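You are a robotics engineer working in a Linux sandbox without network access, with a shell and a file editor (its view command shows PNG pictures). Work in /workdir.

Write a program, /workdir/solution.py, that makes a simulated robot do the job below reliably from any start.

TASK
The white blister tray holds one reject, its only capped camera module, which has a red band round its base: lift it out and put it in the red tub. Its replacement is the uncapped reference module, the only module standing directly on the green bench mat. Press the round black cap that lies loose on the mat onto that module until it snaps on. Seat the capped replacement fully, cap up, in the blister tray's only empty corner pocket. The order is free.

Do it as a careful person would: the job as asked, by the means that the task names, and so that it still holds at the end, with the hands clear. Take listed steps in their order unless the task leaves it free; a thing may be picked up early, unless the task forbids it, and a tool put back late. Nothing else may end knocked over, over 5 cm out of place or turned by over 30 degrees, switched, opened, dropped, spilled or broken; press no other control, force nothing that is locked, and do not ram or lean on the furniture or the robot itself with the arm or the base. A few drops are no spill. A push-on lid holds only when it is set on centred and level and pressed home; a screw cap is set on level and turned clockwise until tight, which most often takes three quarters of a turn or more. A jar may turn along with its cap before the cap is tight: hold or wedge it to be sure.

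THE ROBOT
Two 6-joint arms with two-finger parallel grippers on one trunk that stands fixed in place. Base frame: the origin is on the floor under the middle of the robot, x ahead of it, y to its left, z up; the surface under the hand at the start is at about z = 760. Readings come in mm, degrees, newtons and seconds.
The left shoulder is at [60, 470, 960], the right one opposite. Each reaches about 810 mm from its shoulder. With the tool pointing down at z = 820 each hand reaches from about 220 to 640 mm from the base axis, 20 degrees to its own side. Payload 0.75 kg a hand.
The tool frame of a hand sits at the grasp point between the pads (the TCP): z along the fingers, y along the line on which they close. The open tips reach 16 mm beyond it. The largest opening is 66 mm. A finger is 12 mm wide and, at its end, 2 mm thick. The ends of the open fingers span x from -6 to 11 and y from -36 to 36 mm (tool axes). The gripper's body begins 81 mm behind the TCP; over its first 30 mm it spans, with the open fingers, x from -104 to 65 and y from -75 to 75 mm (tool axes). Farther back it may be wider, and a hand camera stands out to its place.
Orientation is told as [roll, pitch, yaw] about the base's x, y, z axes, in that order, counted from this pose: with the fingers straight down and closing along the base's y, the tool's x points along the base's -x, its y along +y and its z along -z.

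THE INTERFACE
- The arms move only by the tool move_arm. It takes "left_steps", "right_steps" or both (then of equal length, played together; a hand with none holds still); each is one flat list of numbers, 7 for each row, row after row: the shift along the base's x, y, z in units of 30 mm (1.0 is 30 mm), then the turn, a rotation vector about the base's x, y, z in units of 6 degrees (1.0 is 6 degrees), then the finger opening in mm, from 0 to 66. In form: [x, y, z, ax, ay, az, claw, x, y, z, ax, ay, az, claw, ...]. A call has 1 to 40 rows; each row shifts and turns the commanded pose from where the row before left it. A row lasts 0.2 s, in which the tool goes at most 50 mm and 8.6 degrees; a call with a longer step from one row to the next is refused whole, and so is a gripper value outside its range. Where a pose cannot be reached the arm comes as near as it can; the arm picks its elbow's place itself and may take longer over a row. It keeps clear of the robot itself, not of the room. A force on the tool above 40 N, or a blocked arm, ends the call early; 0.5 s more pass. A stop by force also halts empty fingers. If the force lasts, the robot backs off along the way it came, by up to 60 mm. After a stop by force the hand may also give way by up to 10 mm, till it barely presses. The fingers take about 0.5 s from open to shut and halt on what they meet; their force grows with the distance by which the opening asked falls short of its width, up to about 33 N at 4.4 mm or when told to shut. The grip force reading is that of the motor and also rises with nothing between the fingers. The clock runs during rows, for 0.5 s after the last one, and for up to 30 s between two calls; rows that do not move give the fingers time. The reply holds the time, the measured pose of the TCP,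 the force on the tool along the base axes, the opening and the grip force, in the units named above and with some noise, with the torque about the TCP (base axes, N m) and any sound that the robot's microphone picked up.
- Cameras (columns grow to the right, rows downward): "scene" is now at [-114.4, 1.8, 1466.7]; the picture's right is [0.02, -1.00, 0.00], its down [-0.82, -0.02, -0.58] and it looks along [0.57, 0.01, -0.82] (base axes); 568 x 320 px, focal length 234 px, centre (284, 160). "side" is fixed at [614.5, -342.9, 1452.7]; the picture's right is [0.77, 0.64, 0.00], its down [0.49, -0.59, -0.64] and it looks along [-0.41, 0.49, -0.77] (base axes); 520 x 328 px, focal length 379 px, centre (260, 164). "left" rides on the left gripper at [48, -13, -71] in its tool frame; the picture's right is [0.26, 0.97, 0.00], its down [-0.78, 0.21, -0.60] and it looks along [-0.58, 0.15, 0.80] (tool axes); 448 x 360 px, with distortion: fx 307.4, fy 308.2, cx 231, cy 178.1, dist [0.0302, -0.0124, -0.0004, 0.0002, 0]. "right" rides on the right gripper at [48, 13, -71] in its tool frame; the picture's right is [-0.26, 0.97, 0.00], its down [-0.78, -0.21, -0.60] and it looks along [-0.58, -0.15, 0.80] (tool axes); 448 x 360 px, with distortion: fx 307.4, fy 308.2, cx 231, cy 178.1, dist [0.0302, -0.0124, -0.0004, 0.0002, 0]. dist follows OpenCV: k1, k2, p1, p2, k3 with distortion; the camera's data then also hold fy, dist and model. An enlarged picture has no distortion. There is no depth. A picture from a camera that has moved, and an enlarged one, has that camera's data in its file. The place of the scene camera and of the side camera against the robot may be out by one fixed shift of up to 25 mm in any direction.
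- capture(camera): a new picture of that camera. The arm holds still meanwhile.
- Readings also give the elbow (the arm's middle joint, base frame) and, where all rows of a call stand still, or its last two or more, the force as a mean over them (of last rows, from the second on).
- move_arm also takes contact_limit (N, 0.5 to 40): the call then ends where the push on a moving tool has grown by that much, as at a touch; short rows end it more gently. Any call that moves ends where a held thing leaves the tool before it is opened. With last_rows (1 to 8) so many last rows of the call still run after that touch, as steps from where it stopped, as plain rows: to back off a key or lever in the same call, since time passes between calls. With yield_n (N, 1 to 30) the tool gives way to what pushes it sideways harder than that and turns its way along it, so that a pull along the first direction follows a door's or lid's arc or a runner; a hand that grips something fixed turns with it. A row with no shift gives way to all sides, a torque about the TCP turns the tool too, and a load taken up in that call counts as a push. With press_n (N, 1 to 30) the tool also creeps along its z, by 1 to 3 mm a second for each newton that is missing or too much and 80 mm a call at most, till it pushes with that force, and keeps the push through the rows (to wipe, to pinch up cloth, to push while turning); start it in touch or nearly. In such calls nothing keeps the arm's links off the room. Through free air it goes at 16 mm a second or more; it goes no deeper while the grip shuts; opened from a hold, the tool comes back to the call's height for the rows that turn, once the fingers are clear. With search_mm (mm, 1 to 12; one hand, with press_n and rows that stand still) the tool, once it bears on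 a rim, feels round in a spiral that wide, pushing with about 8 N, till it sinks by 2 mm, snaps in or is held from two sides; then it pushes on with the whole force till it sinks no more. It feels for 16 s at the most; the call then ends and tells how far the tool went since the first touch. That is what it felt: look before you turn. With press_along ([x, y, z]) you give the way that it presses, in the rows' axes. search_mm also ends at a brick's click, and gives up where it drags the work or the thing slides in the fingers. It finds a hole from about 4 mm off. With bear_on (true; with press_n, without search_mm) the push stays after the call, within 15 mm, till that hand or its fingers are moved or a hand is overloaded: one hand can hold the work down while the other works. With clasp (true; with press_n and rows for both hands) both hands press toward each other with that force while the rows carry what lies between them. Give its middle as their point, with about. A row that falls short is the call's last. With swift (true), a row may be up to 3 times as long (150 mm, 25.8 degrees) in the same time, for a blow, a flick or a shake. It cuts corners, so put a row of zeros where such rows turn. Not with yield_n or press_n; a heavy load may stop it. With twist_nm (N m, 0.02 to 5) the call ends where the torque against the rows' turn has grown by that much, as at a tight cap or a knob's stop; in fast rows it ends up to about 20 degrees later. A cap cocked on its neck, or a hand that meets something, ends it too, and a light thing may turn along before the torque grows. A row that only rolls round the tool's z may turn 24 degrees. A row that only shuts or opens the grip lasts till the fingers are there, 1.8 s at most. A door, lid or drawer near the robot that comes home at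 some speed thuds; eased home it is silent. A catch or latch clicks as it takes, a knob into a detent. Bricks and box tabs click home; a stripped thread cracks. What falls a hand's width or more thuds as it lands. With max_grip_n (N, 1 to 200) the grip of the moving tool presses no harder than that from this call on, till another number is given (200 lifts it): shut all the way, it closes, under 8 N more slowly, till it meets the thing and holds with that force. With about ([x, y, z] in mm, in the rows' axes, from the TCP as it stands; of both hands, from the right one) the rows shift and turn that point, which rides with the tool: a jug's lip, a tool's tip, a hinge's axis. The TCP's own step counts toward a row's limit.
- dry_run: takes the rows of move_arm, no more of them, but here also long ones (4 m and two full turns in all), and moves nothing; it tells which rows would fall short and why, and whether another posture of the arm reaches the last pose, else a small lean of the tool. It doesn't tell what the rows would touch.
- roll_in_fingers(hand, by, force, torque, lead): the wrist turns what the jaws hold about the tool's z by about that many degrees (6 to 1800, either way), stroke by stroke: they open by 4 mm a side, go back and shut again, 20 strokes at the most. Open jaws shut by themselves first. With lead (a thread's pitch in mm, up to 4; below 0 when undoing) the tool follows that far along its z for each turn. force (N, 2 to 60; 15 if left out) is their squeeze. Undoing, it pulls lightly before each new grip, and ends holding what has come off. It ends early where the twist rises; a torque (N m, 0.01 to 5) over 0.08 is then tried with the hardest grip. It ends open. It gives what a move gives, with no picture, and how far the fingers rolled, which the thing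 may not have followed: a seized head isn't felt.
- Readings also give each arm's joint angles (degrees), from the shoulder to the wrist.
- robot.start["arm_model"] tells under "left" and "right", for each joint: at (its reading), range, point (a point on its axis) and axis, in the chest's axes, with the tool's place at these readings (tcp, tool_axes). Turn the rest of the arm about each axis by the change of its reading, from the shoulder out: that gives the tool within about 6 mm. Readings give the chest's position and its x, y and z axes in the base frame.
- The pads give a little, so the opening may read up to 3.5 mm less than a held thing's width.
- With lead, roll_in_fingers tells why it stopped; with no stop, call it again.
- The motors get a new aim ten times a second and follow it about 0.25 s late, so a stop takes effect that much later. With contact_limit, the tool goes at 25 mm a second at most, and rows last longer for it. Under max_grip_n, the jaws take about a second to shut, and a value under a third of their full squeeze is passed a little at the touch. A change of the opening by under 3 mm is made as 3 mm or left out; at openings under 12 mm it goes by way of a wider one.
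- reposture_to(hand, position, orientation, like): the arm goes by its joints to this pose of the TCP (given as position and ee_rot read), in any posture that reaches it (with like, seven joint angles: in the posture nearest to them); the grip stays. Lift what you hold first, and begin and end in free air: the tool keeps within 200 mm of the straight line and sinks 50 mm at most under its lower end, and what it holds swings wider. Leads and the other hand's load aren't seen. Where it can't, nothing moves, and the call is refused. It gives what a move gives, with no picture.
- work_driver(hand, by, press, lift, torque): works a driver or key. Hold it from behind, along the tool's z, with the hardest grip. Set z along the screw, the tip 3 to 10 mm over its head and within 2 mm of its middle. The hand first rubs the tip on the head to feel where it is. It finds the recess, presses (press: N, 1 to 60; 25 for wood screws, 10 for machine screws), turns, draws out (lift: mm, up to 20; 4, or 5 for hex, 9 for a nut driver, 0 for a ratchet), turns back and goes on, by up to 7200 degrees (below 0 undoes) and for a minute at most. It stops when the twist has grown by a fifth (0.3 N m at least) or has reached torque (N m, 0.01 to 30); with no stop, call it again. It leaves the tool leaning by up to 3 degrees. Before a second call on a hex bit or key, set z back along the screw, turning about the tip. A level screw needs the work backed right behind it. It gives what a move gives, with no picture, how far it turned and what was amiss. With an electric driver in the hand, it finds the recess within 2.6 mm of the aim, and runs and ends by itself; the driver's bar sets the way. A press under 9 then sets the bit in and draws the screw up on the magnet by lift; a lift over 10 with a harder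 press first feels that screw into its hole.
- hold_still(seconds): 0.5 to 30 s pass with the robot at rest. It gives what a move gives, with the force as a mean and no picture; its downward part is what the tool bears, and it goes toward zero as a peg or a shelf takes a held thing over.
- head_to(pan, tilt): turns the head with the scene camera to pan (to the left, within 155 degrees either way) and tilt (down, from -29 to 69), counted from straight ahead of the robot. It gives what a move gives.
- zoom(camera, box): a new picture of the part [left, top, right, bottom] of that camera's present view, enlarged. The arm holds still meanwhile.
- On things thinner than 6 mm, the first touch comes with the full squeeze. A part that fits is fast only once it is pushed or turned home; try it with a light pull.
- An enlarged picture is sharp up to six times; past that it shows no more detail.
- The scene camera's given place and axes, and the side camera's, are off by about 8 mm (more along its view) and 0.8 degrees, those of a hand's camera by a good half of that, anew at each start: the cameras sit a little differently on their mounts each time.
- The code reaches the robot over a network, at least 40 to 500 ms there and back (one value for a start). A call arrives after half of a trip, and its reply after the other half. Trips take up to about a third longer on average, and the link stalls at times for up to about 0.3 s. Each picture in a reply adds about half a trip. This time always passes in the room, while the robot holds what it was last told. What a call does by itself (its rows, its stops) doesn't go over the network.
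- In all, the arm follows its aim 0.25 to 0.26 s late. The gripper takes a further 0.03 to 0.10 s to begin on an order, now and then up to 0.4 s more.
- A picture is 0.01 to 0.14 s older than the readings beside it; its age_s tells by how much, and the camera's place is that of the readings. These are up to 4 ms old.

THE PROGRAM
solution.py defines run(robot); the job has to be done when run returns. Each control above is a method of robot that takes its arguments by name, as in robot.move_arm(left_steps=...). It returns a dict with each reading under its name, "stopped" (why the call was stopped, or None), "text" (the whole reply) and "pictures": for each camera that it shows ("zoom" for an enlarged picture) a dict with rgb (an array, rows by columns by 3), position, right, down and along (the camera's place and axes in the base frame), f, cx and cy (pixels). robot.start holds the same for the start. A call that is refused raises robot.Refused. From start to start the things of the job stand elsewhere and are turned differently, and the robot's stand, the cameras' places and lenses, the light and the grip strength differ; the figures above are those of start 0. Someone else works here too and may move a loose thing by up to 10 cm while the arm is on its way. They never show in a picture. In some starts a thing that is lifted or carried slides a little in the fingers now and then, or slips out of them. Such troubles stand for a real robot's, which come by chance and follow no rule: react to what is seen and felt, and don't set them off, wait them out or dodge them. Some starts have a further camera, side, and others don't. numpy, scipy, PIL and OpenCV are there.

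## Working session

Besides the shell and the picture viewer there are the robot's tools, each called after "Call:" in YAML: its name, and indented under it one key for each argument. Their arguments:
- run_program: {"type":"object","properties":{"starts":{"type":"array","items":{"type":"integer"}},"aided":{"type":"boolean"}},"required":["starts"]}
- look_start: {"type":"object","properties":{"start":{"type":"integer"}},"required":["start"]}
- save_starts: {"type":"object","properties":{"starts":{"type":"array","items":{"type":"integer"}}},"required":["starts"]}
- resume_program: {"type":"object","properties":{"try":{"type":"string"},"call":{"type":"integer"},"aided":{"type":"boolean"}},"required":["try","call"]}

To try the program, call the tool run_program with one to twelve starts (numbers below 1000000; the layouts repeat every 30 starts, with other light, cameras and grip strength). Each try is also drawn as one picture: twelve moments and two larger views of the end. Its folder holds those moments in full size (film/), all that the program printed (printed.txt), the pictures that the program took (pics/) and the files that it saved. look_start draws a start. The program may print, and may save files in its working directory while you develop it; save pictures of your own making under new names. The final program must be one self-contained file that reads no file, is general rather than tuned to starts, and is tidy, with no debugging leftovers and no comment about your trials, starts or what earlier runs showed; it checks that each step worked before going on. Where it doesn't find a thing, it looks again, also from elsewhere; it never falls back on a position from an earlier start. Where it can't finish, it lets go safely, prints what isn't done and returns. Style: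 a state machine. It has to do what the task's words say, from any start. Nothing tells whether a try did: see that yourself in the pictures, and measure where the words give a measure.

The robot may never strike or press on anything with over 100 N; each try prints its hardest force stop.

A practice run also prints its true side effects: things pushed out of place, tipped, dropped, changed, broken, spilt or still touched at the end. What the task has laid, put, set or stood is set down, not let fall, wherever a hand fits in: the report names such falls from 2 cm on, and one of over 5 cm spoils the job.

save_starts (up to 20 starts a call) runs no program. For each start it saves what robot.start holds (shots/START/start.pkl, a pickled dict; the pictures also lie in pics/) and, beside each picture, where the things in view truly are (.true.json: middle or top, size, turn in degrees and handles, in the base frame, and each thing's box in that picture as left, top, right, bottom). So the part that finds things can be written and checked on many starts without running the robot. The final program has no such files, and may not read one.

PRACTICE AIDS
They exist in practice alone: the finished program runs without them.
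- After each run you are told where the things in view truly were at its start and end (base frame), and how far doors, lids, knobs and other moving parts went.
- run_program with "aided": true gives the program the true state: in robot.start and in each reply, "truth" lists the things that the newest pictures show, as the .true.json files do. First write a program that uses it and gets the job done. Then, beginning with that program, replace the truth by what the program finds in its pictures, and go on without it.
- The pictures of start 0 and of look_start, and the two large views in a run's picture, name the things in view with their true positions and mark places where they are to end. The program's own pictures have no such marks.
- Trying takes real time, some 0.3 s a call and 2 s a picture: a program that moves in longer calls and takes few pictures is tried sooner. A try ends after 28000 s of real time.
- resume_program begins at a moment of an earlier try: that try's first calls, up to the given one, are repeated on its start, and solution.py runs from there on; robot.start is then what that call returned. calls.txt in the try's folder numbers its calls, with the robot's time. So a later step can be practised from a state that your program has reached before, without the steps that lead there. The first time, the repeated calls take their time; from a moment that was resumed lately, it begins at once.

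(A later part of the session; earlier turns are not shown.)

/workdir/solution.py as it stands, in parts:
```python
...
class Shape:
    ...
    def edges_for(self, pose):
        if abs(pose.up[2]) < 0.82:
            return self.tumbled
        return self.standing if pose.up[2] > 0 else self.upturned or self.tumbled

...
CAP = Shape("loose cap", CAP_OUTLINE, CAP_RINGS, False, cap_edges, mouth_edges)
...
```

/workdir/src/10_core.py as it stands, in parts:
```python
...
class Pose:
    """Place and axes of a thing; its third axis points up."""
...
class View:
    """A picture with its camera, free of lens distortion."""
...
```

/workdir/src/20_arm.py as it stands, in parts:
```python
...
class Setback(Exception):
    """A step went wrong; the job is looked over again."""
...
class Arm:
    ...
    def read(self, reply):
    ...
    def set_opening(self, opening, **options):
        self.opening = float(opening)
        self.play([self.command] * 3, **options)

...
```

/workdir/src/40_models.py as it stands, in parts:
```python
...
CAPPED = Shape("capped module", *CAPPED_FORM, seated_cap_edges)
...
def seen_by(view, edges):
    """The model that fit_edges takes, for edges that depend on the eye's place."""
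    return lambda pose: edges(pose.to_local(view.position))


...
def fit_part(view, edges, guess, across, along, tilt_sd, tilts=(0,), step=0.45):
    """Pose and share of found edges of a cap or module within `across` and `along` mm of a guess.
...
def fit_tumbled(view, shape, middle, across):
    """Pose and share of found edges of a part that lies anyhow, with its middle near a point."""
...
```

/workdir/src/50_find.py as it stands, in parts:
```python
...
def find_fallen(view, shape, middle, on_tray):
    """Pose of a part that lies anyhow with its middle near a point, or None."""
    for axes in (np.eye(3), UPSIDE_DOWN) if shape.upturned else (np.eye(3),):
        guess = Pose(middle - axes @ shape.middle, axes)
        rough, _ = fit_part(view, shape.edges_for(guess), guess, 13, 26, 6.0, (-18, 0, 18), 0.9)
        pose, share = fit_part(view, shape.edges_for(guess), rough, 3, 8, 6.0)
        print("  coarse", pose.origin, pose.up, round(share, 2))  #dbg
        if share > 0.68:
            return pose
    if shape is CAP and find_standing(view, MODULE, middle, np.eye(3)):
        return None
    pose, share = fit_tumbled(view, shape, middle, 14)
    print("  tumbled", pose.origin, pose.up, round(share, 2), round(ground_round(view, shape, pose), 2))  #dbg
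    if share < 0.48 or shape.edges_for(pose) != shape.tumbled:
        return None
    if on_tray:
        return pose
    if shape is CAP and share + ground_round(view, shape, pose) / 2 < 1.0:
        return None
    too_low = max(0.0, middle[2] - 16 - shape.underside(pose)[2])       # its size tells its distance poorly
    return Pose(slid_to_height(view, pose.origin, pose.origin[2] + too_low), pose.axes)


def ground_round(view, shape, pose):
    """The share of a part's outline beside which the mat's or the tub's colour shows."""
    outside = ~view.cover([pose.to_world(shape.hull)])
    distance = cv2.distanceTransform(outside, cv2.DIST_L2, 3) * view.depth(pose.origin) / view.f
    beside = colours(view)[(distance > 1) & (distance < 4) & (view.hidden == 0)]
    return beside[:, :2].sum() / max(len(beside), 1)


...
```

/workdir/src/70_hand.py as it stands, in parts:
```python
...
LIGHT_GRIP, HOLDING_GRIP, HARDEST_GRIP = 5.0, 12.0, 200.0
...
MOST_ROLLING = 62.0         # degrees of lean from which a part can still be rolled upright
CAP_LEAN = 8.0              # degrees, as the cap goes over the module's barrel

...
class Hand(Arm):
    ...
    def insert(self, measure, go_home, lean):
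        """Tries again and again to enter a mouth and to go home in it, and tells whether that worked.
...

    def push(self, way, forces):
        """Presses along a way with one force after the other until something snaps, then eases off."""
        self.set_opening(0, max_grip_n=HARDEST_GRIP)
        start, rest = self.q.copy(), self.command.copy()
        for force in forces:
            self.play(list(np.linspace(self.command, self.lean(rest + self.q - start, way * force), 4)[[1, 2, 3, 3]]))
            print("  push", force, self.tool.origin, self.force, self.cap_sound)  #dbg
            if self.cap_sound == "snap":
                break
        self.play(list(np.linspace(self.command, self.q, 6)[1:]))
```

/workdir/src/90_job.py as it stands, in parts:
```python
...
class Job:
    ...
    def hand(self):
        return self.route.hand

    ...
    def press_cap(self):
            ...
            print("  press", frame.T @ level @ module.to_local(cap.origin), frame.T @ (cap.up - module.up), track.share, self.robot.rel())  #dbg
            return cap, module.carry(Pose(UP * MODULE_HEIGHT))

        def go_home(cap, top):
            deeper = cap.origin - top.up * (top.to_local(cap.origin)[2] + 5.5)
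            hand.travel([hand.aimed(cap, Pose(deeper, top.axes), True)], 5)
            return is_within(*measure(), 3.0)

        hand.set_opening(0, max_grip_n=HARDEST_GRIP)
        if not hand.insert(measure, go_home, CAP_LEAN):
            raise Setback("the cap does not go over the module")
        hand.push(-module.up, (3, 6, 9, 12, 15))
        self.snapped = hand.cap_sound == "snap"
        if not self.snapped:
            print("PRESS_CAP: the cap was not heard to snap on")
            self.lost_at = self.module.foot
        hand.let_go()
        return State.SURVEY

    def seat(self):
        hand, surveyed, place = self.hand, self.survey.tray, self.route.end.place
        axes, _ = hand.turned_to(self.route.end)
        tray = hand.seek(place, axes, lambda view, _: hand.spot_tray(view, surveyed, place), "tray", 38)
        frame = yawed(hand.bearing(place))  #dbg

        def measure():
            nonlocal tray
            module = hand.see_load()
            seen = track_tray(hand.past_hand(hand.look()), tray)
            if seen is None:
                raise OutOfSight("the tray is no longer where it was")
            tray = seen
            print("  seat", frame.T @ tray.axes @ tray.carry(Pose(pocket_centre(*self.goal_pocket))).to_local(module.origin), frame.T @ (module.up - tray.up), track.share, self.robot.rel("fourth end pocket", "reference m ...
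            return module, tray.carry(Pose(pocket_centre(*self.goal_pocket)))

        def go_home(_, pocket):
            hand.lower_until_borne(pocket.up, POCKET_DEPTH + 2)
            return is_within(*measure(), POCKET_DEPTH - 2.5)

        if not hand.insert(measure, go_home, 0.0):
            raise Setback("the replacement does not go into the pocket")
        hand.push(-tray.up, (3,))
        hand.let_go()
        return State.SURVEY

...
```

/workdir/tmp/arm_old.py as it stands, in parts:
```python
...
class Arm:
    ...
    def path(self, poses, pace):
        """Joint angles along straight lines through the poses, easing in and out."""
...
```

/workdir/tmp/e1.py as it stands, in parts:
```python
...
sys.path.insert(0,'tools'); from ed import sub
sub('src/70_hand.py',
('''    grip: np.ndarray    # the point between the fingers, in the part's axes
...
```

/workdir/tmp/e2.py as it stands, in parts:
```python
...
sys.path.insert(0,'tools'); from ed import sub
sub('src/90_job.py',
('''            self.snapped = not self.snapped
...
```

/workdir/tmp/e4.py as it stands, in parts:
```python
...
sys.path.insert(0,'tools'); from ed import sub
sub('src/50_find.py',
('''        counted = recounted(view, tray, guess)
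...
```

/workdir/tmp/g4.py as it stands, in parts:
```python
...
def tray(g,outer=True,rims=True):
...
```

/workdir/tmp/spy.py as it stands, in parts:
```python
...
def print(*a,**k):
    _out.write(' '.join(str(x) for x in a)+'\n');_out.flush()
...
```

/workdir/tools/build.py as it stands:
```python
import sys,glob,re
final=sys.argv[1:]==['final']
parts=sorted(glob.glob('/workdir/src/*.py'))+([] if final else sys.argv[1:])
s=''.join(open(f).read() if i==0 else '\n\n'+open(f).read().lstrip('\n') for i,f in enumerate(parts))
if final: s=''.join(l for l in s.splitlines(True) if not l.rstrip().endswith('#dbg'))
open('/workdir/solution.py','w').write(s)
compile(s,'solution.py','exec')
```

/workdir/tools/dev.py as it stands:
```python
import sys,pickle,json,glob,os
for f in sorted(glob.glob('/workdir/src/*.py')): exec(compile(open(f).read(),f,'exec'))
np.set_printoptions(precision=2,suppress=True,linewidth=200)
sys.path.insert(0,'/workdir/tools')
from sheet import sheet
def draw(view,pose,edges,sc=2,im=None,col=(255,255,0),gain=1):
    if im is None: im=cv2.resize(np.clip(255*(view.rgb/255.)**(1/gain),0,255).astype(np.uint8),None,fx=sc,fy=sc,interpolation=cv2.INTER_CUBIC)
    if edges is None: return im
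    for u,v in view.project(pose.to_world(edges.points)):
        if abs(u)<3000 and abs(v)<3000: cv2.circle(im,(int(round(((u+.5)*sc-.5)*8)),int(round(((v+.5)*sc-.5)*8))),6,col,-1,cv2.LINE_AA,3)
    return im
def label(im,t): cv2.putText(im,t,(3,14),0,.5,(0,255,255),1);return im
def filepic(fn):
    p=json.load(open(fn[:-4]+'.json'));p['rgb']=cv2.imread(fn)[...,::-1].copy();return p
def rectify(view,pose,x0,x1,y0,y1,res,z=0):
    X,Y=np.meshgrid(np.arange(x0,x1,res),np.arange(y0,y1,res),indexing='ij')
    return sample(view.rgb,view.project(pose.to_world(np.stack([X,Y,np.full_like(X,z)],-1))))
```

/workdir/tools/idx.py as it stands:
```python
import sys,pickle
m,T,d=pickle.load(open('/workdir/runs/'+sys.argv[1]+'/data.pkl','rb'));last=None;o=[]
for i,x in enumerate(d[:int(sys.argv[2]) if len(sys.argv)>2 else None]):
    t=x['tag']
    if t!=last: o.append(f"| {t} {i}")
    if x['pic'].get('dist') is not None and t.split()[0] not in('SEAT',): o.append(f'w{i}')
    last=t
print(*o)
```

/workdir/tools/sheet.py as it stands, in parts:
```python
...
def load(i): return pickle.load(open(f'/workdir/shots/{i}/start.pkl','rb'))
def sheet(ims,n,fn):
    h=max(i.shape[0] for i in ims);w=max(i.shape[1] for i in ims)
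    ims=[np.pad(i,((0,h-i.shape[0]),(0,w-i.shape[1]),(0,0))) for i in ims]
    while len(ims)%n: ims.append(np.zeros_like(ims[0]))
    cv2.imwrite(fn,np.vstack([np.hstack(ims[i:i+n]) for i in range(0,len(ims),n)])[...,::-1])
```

View /workdir/tmp/a.png

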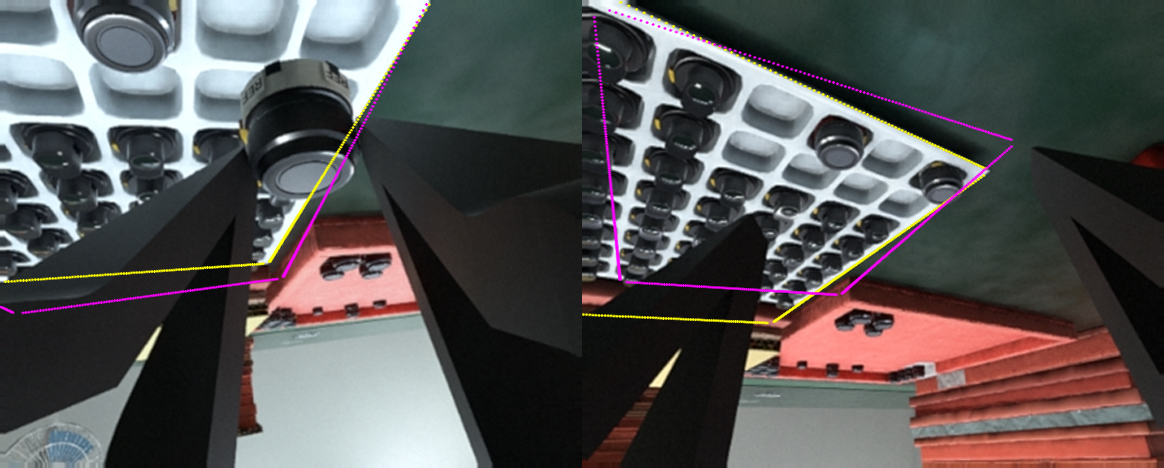

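```bash
cd /workdir; for f in runs/029*/log.txt runs/030*/log.txt runs/031*/log.txt runs/032*/log.txt runs/035*/log.txt; do awk -v n=$(echo $f | cut -c6-17) '/^== /{s=$2} s=="SEAT"&&/^  seat /{last=$0} s=="SEAT"&&/^  push/{print n, last, $0} s=="SEAT"&&/heard/{print n, $0}' $f; done | sed -E 's/ +/ /g; s/push 3 \[[^]]*\]/F/' | cut -c1-140; grep -n "" runs/035_start158/calls.txt | sed -n 286,294p | cut -c1-200
```

```text
029_start31/ seat [ 1.68 -0.07 -9.57] [ 0.00 -0.00 0.00] 0.67 T[ 1 -2 10] None 0 F [-7.30 12.50 10.70] False
029_start32/ seat [ 0.80 0.52 -9.53] [ 0.03 -0.01 -0.00] 0.97 T[ 1 2 10] None 2 F [ 3.10 3.30 11.70] False
029_start34/ seat [ -1.86 -1.81 -10.02] [-0.00 -0.01 0.00] 0.74 T[-2 1 10] None 0 F [ 7.30 -10.80 12.70] False
029_start36/ seat [ -0.05 -0.80 -10.43] [ 0.00 -0.00 -0.00] 0.73 T[ 1 0 10] None 0 F [ 11.60 -17.20 13.30] False
029_start38/ seat [ 2.14 -0.41 -9.43] [ 0.04 -0.00 -0.00] 0.62 T[ 2 -2 10] None 3 F [-6.00 8.20 12.80] False
029_start40/ seat [ 1.34 -0.37 -10.09] [ 0.00 -0.01 0.00] 0.72 T[ 2 -2 10] None 0 F [ 10.90 -14.10 13.70] False
029_start41/ seat [ 1.00 -0.71 -9.28] [ 0.00 0.00 -0.00] 0.58 T[ 2 -2 10] None 0 F [-1.00 -0.80 12.60] False
029_start44/ seat [ 1.66 0.54 -9.78] [-0.01 -0.00 -0.00] 0.97 T[ 2 1 10] None 0 F [ 0.80 -0.10 14.50] False
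029_start45/ seat [ 0.27 -0.04 -7.59] [ 0.13 0.03 -0.01] 1.0 T[ 3 2 12] None 8 F [ 4.80 6.00 9.30] False
029_start47/ seat [ 1.02 0.37 -9.45] [-0.00 0.00 -0.00] 0.96 T[ 2 1 10] None 0 F [-6.50 -5.60 12.40] False
030_start30/ seat [ 0.97 0.07 -9.32] [ 0.03 -0.00 -0.00] 0.99 T[ 2 2 10] None 2 F [-1.60 -0.50 12.00] False
030_start33/ seat [ 2.51 -0.04 -10.76] [ 0.01 -0.01 -0.00] 0.65 T[ 1 -1 10] None 1 F [ 10.90 -16.40 12.10] False
030_start35/ seat [ 0.38 0.36 -9.40] [ 0.01 -0.00 -0.00] 1.0 T[ 2 1 10] None 1 F [ 4.00 4.80 11.90] False
030_start37/ seat [ 2.63 1.77 -10.83] [-0.00 -0.00 -0.00] 0.68 T[ 2 38 9] None 0 F [ 2.70 3.00 14.50] False
030_start37/ seat [ 0.72 0.45 -10.36] [-0.01 -0.01 -0.00] 0.65 T[ 1 -1 10] None 0 F [ 16.20 -23.50 14.80] False
030_start39/ seat [ 0.41 -0.07 -8.47] [ 0.08 0.01 -0.00] 0.98 T[ 2 2 11] None 4 F [-3.10 -3.60 12.50] False
030_start42/ seat [ 0.36 0.11 -9.58] [ 0.00 -0.00 -0.00] 0.96 T[ 2 2 10] None 1 F [-4.80 -4.40 12.90] False
030_start43/ seat [ 1.37 -0.02 -9.53] [ 0.04 0.01 -0.00] 0.64 T[ 2 -2 10] None 2 F [ 1.40 -4.60 12.30] False
030_start46/ seat [ 1.05 -0.58 -9.81] [ 0.00 0.00 -0.00] 0.92 T[ 1 2 10] None 1 F [-4.30 -4.60 11.70] False
030_start48/ seat [ 0.79 0.46 -9.29] [ 0.04 -0.00 -0.00] 0.95 T[ 2 1 11] None 2 F [-2.10 -1.70 11.20] False
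030_start49/ seat [-0.06 0.59 -9.29] [ 0.00 -0.00 -0.00] 0.71 T[ 2 -1 10] None 0 F [ 7.50 -10.50 11.20] False
031_start60/ seat [ 1.10 0.05 -9.48] [-0.00 -0.00 -0.00] 0.96 T[ 1 2 10] None 0 F [-7.30 -7.40 11.60] False
031_start62/ seat [ 0.74 0.55 -9.55] [-0.00 0.00 0.00] 0.98 T[ 2 2 10] None 0 F [ 5.30 3.50 11.80] False
031_start65/ seat [ 0.26 0.37 -9.02] [ 0.01 0.00 -0.00] 0.98 T[ 1 2 10] None 1 F [-0.50 -0.70 11.80] False
031_start69/ seat [ 0.57 0.19 -9.23] [ 0.01 -0.00 -0.00] 0.99 T[ 1 2 10] None 1 F [-3.60 -5.40 10.40] False
031_start71/ seat [-1.29 -0.95 -9.77] [ 0.00 -0.01 0.00] 0.68 T[ 0 0 10] None 0 F [ 5.40 -9.10 14.50] False
032_start101 seat [ 0.24 0.27 -8.92] [ 0.01 0.00 -0.00] 0.94 T[ 2 2 10] None 1 F [ 1.90 3.00 13.20] False
032_start107 seat [ 1.01 0.68 -9.62] [ 0.00 -0.01 0.00] 0.98 T[ 1 1 10] None 1 F [ 4.40 4.40 15.30] False
032_start99/ seat [ 0.82 -0.12 -9.42] [ 0.00 0.01 -0.00] 0.79 T[ 1 2 10] None 1 F [ 4.00 4.60 9.70] False
035_start150 seat [ 0.49 0.23 -9.32] [-0.00 0.00 -0.00] 0.97 T[ 2 1 10] None 0 F [ 5.90 6.40 12.80] None
035_start151 seat [ 2.05 0.43 -9.81] [ 0.01 0.00 0.00] 0.74 T[ 2 -2 10] None 1 F [ 3.80 -8.40 13.00] None
035_start152 seat [ 0.04 1.83 -9.68] [ 0.00 0.00 0.00] 0.89 T[ 0 2 10] None 0 F [-0.60 -2.80 12.00] None
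035_start153 seat [ -2.29 -0.85 -10.45] [-0.02 -0.01 -0.00] 0.62 T[-2 2 10] None 1 F [ 5.60 -6.60 13.90] None
035_start154 seat [ 1.80 -0.54 -10.00] [ 0.00 0.00 -0.00] 0.73 T[ 2 -2 10] None 1 F [-2.70 4.60 13.30] None
035_start155 seat [ 0.34 0.33 -9.49] [ 0.01 -0.00 -0.00] 1.0 T[ 2 2 10] None 1 F [-5.70 -6.10 11.90] None
035_start156 seat [-0.28 0.11 -9.44] [-0.00 -0.00 0.00] 0.94 T[ 1 1 10] None 0 F [-2.10 -2.00 11.80] None
035_start157 seat [ 0.54 0.42 -7.65] [ 0.11 -0.00 -0.01] 0.91 T[ 2 2 12] None 7 F [ 4.10 4.80 9.50] None
035_start158 seat [-0.23 -1.31 -9.68] [-0.00 -0.00 -0.00] 0.59 T[ 0 -1 10] None 0 F [ 2.80 -4.60 15.80] None
035_start158 !! 290 heard: pop
035_start158 !! 291 heard: snap
035_start159 seat [ 1.01 0.05 -9.08] [ 0.04 0.00 -0.00] 0.98 T[ 2 2 10] None 2 F [-1.30 -2.40 14.70] None
286:286 344.1 s zoom
287:287 344.7 s capture
288:288 346.5 s move_arm
289:289 348.1 s move_arm
290:290 349.9 s move_arm
291:291 351.5 s move_arm
292:292 353.9 s move_arm
293:293 358.0 s move_arm
294:294 359.3 s head_to
```

```bash
cd /workdir; cat > tmp/e5.py <<'E'
import sys
sys.path.insert(0,'tools'); from ed import sub
sub('src/90_job.py',
('''        hand.push(-tray.up, (3,))
''',''),
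('''        hand.set_opening(0, max_grip_n=HARDEST_GRIP)
        if not hand.insert(measure, go_home, CAP_LEAN):
            raise Setback("the cap does not go over the module")
        hand.push(-module.up, (3, 6, 9, 12, 15))
''','''        hand.set_opening(0, max_grip_n=HARDEST_GRIP)
        if not hand.insert(measure, go_home, CAP_LEAN):
            raise Setback("the cap does not go over the module")
        hand.push(-module.up)
'''))
sub('src/70_hand.py',
('''    def push(self, way, forces):
        """Presses along a way with one force after the other until something snaps, then eases off."""
        self.set_opening(0, max_grip_n=HARDEST_GRIP)
        start, rest = self.q.copy(), self.command.copy()
        for force in forces:
''','''    def push(self, way):
        """Presses along a way, harder and harder until the cap snaps on, then eases off."""
        start, rest = self.q.copy(), self.command.copy()
        for force in PUSH_FORCES:
'''),
('''CAP_LEAN = 8.0 ''','''PUSH_FORCES = (3, 6, 9, 12, 15)
CAP_LEAN = 8.0 '''))
E
python3 tmp/e5.py; awk '/heard: snap/{p=1} /== SEAT/{p=0} p' runs/035_start150/log.txt | grep -vE "^  take|darkened|  tub |adv |snk " | cut -c1-150 | head -64; grep -h "^  push" runs/0{29,30,35}*/log.txt | grep -E "snap|True" | awk '{print $2}' | sort | uniq -c
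```

```text
   !! 53 heard: snap
  push 9 [ 396.50   27.70  795.50] [ 1.50 -3.10 15.10] snap
== SURVEY t=66
  identify capped module [(array([ 406.50,   45.50]), 0.74)]
survey [ 547.93 -160.52  771.00] [ 324.68   51.76  760.00] capped module[ 397   44]
route left 2.8 SET_ASIDE [(543, -90, 30), (618, -30, 30)] 0
TRUE rou[ 402   36  777]/0 ref[ 402   36  770]/0 red[ 432 -153  771]/0 rej[ 326   44  777]/0
== PICK_UP t=70
  cand capped module [ 413.22   44.82  774.94] [ 408.92   41.41  760.41] [-0.01  0.04  1.00] 0.58
  coarse [ 408.95   41.36  760.40] [-0.01  0.04  1.00] 0.58
  tumbled [ 406.37   37.17  754.49] [-0.05  0.01  1.00] 0.75 0.84
  cand capped module [435.72 -51.18 774.94] [435.37 -62.91 745.97] [-0.01 -0.02  1.00] 0.12
  coarse [437.28 -56.30 743.35] [-0.04 -0.44  0.90] 0.29
  tumbled [436.94 -67.76 792.13] [ 0.07  0.53 -0.84] 0.56 0.15
route left 19.6 SET_ASIDE [(641, -43, 30), (469, 30, -26)] 91
  tray [ 544.92 -177.41  775.77] [-0.07 -0.01  1.00] [1241, 1483, 2033] 0.74
  cand capped module [442.40 -58.35 771.18] [445.50 -68.20 738.86] [-0.06 -0.01  1.00] 0.06
  coarse [431.72 -48.98 778.94] [ 0.00 -0.36  0.93] 0.19
  tumbled [432.30 -49.74 782.10] [-0.09 -0.72  0.69] 0.41 0.29
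  tray [ 542.03 -176.32  775.08] [-0.07 -0.02  1.00] [1275, 1519, 2082] 0.78
  cand capped module [439.80 -56.91 771.23] [427.68 -38.40 781.02] [-0.06 -0.03  1.00] 0.15
  coarse [430.11 -68.82 738.59] [ 0.03 -0.36  0.93] 0.17
  tumbled [424.89 -50.86 777.02] [-0.10 -0.63  0.77] 0.37 0.27
  tray [ 550.30 -175.73  773.01] [-0.07 -0.01  1.00] [1469, 1724, 2233] 0.81
  cand capped module [446.71 -57.62 768.24] [451.52 -47.97 755.13] [-0.07 -0.01  1.00] 0.04
  coarse [442.51 -45.30 786.09] [-0.17 -0.44  0.88] 0.23
  tumbled [443.82 -31.90 803.56] [-0.08 -0.75  0.65] 0.41 0.25
PICK_UP: the left hand does not see the capped module
== RECOVER t=134
== LET_GO t=134
== SURVEY t=134
  identify capped module [(array([ 406.50,   45.50]), 0.73)]
survey [ 547.94 -160.52  771.00] [ 324.73   51.75  760.00] capped module[ 397   44]
route right 1.5 SEAT [(585, 0, 16), (539, 0, 16)] 0
TRUE rou[ 402   36  777]/0 ref[ 402   36  770]/0 red[ 432 -153  771]/0 rej[ 326   44  777]/0
== PICK_UP t=149
right fingers 0.99 [-1.96  0.68 -0.14]
  cand capped module [ 410.23   35.25  768.00] [ 398.95   35.88  764.34] [-0.00  0.00  1.00] 1.0
route left 2.0 SET_ASIDE [(551, 60, 14), (469, 0, 14)] 0
  cand capped module [ 422.25   34.46  764.24] [ 405.05   27.90  770.17] [-0.05 -0.00  1.00] 1.0
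== SET_ASIDE t=193
  lower 3.3 [-4.00  5.00  4.50]
  lower 4.8 [-10.40   8.60   3.80]
  lower 2.0 [-5.90  4.40  4.50]
  lower 0.7 [-8.90  9.30  7.60]
== SURVEY t=211
  identify capped module [(array([ 414.00,  158.00]), 0.78)]
survey [ 547.94 -160.52  771.00] [ 324.69   51.74  760.00] capped module[ 410  157]
route left 0.2 SET_ASIDE [(470, 0, 22), (605, -30, 22)] 0
TRUE rou[ 416  149  777]/0 ref[ 416  149  770]/0 red[ 432 -153  771]/0 rej[ 326   44  777]/0
== PICK_UP t=214
  cand capped module [ 430.74  132.75  764.24] [ 414.58  142.73  770.54] [-0.05 -0.01  1.00] 1.0
== SET_ASIDE t=242
   !! stopped 138 stopped in row 10 (left hand): the held thing left the tool; the commanded pose is now the measured one
SET_ASIDE: the left arm was stopped: stopped in row 10 (left hand): the held thing left the tool; the commanded pose is now the measured one
== RECOVER t=245
== LET_GO t=247
== SURVEY t=250
  identify capped module [(array([ 432.00,   72.50]), 0.82)]
survey [ 547.92 -160.51  771.00] [ 324.65   51.74  760.00] capped module[ 429   71]
route left 0.4 SET_ASIDE [(543, -30, 22), (605, -30, 22)] 0
TRUE rou[ 433   63  777]/0 ref[ 433   63  770]/0 red[ 432 -153  771]/0 rej[ 326   44  777]/0
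== PICK_UP t=254
  cand capped module [ 435.31   63.15  778.62] [ 435.22   63.15  766.41] [-0.06 -0.02  1.00] 1.0
      9 6
     21 9
```

```bash
cd /workdir; for f in runs/0{29,30,31,32,33,34,35}*/log.txt; do awk -v n=$(echo $f | cut -c6-17) '/^  cand/{c=$2" "$3; s=$NF} /^  tumbled/{t=$0; getline; if (c!~/cap$/) {k=split(t,a," "); if (a[k-1]>=0.48) print a[k-1], a[k], "uz", a[k-2], "st", s, c, n, substr($0,1,22)}}' $f; done | sort -k2,2n | awk '$2<0.62 || $4+0>0.8' | cut -c1-110 | head -60; grep -n "def edges_for" -A10 src/40_models.py;  grep -n "def stands" -A4 src/*.py
```

```text
0.48 0.0 uz -0.98] st 0.23 uncapped module 031_start71/   tray [ 508.79 -118.7
0.51 0.0 uz -0.58] st 0.3 uncapped module 031_start71/ PICK_UP: two looks at 
0.53 0.0 uz 0.97] st 0.28 uncapped module 031_start71/   tray [ 495.54 -118.3
0.58 0.0 uz -0.54] st 0.31 uncapped module 031_start71/ PICK_UP: two looks at 
0.52 0.02 uz -0.05] st 0.54 uncapped module 031_start71/ PICK_UP: two looks at 
0.54 0.02 uz 0.91] st 0.5 uncapped module 031_start71/   tray [ 495.53 -118.0
0.55 0.02 uz -0.29] st 0.19 uncapped module 031_start71/ route right 2.4 SET_AS
0.54 0.06 uz 0.08] st 0.6 uncapped module 031_start71/ PICK_UP: two looks at 
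0.56 0.09 uz 0.51] st 0.23 uncapped module 031_start71/ PICK_UP: two looks at 
0.56 0.11 uz 0.51] st 0.28 uncapped module 031_start71/ PICK_UP: two looks at 
0.52 0.13 uz 0.49] st 0.29 uncapped module 031_start71/ route right 4.7 SET_AS
0.55 0.14 uz 0.55] st 0.18 uncapped module 031_start71/ route right 3.3 SET_AS
0.53 0.15 uz 0.55] st 0.24 uncapped module 031_start71/ route right 4.5 SET_AS
0.56 0.15 uz -0.84] st 0.58 capped module 035_start150 route left 19.6 SET_AS
0.54 0.26 uz 0.95] st 0.37 capped module 031_start65/   tray [ 543.76 -180.5
0.49 0.28 uz 0.05] st 0.21 capped module 032_start92/ route left 3.1 SET_ASI
0.62 0.35 uz -0.16] st 0.22 uncapped module 031_start71/ PICK_UP: the right han
0.48 0.36 uz 0.06] st 0.2 capped module 032_start92/   cand capped module [
0.51 0.38 uz 0.34] st 0.25 uncapped module 031_start71/ route right 3.1 SET_AS
0.52 0.38 uz 0.35] st 0.22 uncapped module 031_start71/ route right 2.3 SET_AS
0.52 0.41 uz 0.05] st 0.35 capped module 032_start92/ route left 14.1 SET_AS
0.5 0.43 uz 0.18] st 0.1 capped module 031_start74/ route right 9.6 SET_AS
0.71 0.45 uz 0.14] st 0.12 uncapped module 031_start71/   cand loose cap [215.
0.57 0.47 uz 0.12] st 0.3 uncapped module 031_start71/ PICK_UP: the right han
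0.58 0.57 uz -0.72] st 0.11 uncapped module 031_start62/   cand loose cap [ 463
0.63 0.57 uz -0.41] st 0.18 capped module 032_start92/ route left 2.1 SET_ASI
0.75 0.84 uz 1.00] st 0.58 capped module 035_start150   cand capped module [
0.87 1.0 uz 1.00] st 0.34 uncapped module 031_start62/   cand loose cap [ 507
109:    def edges_for(self, pose):
110-        if abs(pose.up[2]) < 0.82:
111-            return self.tumbled
112-        return self.standing if pose.up[2] > 0 else self.upturned or self.tumbled
113-
114-    def underside(self, pose):
115-        """The point below its middle that is level with its lowest point."""
116-        return at_height(pose.to_world(self.middle), pose.to_world(self.hull)[:, 2].min())
117-
118-
119-def on_module(profile):
src/40_models.py:139:def stands(pose):
src/40_models.py-140-    return angle_between(pose.up, UP) < 15
src/40_models.py-141-
src/40_models.py-142-
src/40_models.py-143-def seen_by(view, edges):
```

```bash
cd /workdir; sed -n 181,240p src/40_models.py; python3 tools/idx.py 035_start150 50; cat > tmp/r11.py <<'E'
exec(open('/workdir/tools/dev.py').read())
m,T,d=pickle.load(open('runs/035_start150/data.pkl','rb'))
i=[k for k,x in enumerate(d) if x['tag'].startswith('PICK') and x['pic'].get('dist') is not None][1]
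ims=[draw(View(d[i]['pic']),None,None,sc=1.1)]
v=View(d[i+1]['pic']);mid=np.array([413.22,44.82,774.94])
p,s=fit_part(v,CAPPED.standing,Pose(mid-CAPPED.middle),9,26,3.0);print(p.origin,s);ims.append(draw(v,p,seen_by(v,CAPPED.standing)(p),sc=1.1,gain=1.5))
p,s=fit_tumbled(v,CAPPED,mid,14);print(p.origin,s)
p,s=fit_part(v,CAPPED.standing,p,3,8,3.0);print(p.origin,p.up,s);ims.append(draw(v,p,seen_by(v,CAPPED.standing)(p),sc=1.1,gain=1.5))
sheet(ims,3,'tmp/a.png')
E
python3 tmp/r11.py
```

```text
def fit_part(view, edges, guess, across, along, tilt_sd, tilts=(0,), step=0.45):
    """Pose and share of found edges of a cap or module within `across` and `along` mm of a guess.
    The search starts from each pair of the tilts, in degrees."""
    model, scale = seen_by(view, edges), view.f / view.depth(guess.origin)
    shifts = shifts_in_view(view, guess.origin, across, along, step, 5.5 * step)
    middle, starts = UP * np.median(model(guess).points[:, 2]), []
    for tilt in itertools.product(tilts, tilts, [0]):
        axes = guess.axes @ turn(np.radians(tilt))
        pose = Pose(guess.to_world(middle) - axes @ middle, axes)
        scores = search_edges(view, model(pose)[::2], pose, shifts, max(0.8, round(0.45 * step * scale, 1)), 4.0)
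        starts.append((scores.max(), pose.moved(shifts[scores.argmax()])))
    start = max(starts, key=lambda found: found[0])[1]
    return fit_edges(view, model, start, (1.35 * step, 1.35 * step, 0.5, 0.4, 0.3, 0.3), 10.0, tilt_sd)


def fit_tumbled(view, shape, middle, across):
    """Pose and share of found edges of a part that lies anyhow, with its middle near a point."""
    model, blur = seen_by(view, shape.tumbled), round(0.7 * view.f / view.depth(middle), 1)

    def best_fit(poses, shifts, count):
        starts = []
        for pose in poses:
            edges = model(pose)[::2]
            scores = search_edges(view, edges, pose, shifts, blur, 3.0)
            starts.append((scores.max() * len(edges.points) ** 0.5, pose.moved(shifts[scores.argmax()])))
        fits = [fit_edges(view, model, start, (1.6, 1.2, 0.8, 0.6, 0.4, 0.4), 10.0, (15, 15, 0.1), 1.5)
                for _, start in sorted(starts, key=lambda found: -found[0])[:count]]
        return max(fits, key=lambda fit: len(model(fit[0]).points) * (fit[1] - 0.35))

    def posed(middle, axes):
        return Pose(middle - axes @ shape.middle, axes)

    heights = np.linspace(-0.995, 0.995, 160)
    spiral = [turn(UP * 2.4 * k) @ turn((0, math.acos(z), 0)) for k, z in enumerate(heights)]
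    rough, _ = best_fit([posed(middle, axes) for axes in spiral], shifts_in_view(view, middle, across, 16, 1.3, 16), 10)
    nearby = [posed(rough.to_world(shape.middle), rough.axes @ turn(np.radians(tilt)))
              for tilt in itertools.product((-8, 0, 8), (-8, 0, 8), [0])]
    return best_fit(nearby, shifts_in_view(view, middle, 3, 16, 0.7, 4), 4)


def track(view, edges, guess, tilt_sd, tilts=(0,), least=0.5):
    """Pose of a cap or module that is expected at the guess, or None. It searches ever more widely."""
    best = guess, 0.0
    for across in (3, 8, 16):
        fit = fit_part(view, edges, guess, across, min(1.3 * across, 11), tilt_sd, tilts if across < 10 else (0,))
        best = max(best, fit, key=lambda fit: fit[1])
        if best[1] > least + 0.15:
            break
    track.share = (across, round(best[1], 2))  #dbg
    return best[0] if best[1] > least else None


def fit_fingers(view, tool, opening):
    """Where the fingers truly are as the camera sees them, and the share of their outline found."""
    edges = finger_edges(opening)
    shifts = shifts_in_view(view, tool.to_world(TIP), 14, 22, 0.8, 2.0)
    scores = search_edges(view, edges[::2], tool, shifts, 1.2, 3.0)
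    fits = [fit_edges(view, lambda pose: edges, tool.moved(shifts[k]), (1.2, 0.8, 0.5, 0.5), 10.0, 0.15)
            for k in np.argsort(-scores)[:3]]
    return max(fits, key=lambda fit: fit[1])
| SURVEY scene 0 | PICK_UP left 6 w6 | PRESS_CAP left 14 w14 w15 w16 | SURVEY scene 26 | PICK_UP left 30 w30 w33 w35 w37 | SURVEY scene 39 | PICK_UP right 43 w43 | PICK_UP left 45 w45
[408.92  41.42 760.41] 0.5769230769230769
[406.28  37.3  754.5 ] 0.7516556291390728
[407.77  39.37 756.35] [-0.06 -0.01  1.  ] 0.8365384615384616
```

View /workdir/tmp/a.png

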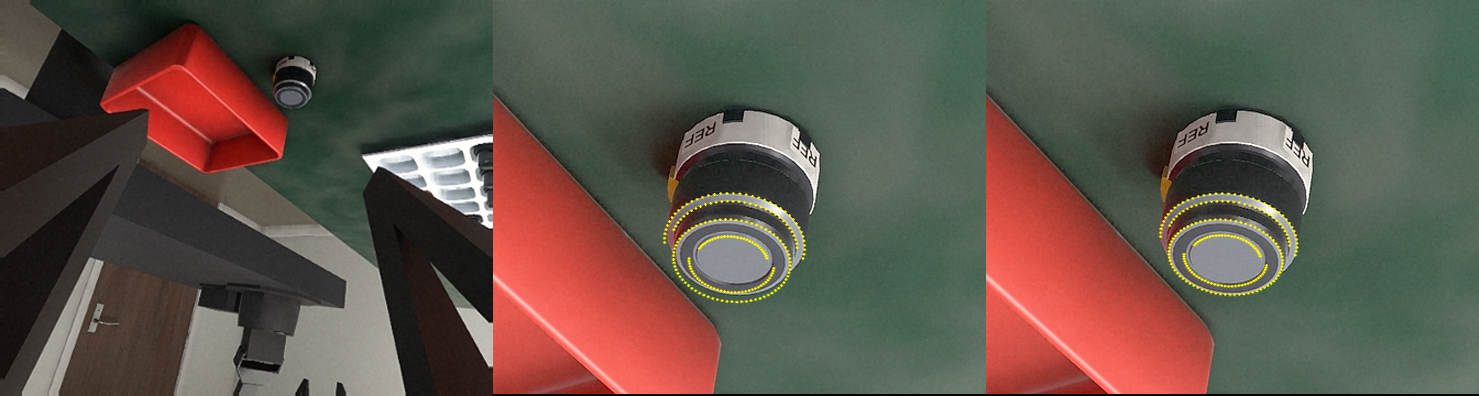

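```bash
cd /workdir; cat > tmp/e6.py <<'E'
import sys
sys.path.insert(0,'tools'); from ed import sub
sub('src/50_find.py',
('''    if share < 0.48 or shape.edges_for(pose) != shape.tumbled:
        return None
    if on_tray:
        return pose
    if shape is CAP and share + ground_round(view, shape, pose) / 2 < 1.0:
        return None
''','''    if share < 0.48:
        return None
    if shape.edges_for(pose) != shape.tumbled:
        pose, share = fit_part(view, shape.edges_for(pose), pose, 3, 8, 3.0)
        return pose if share > 0.68 else None
    if on_tray:
        return pose
    if ground_round(view, shape, pose) < (2 * (1 - share) if shape is CAP else 0.2):
        return None
'''))
E
python3 tmp/e6.py; python3 tools/build.py final; awk 'length>120' solution.py; python3 tools/build.py tmp/spy.py; rm -rf src_bak_036; cp -r src src_bak_036
```

```text
(no output)
```

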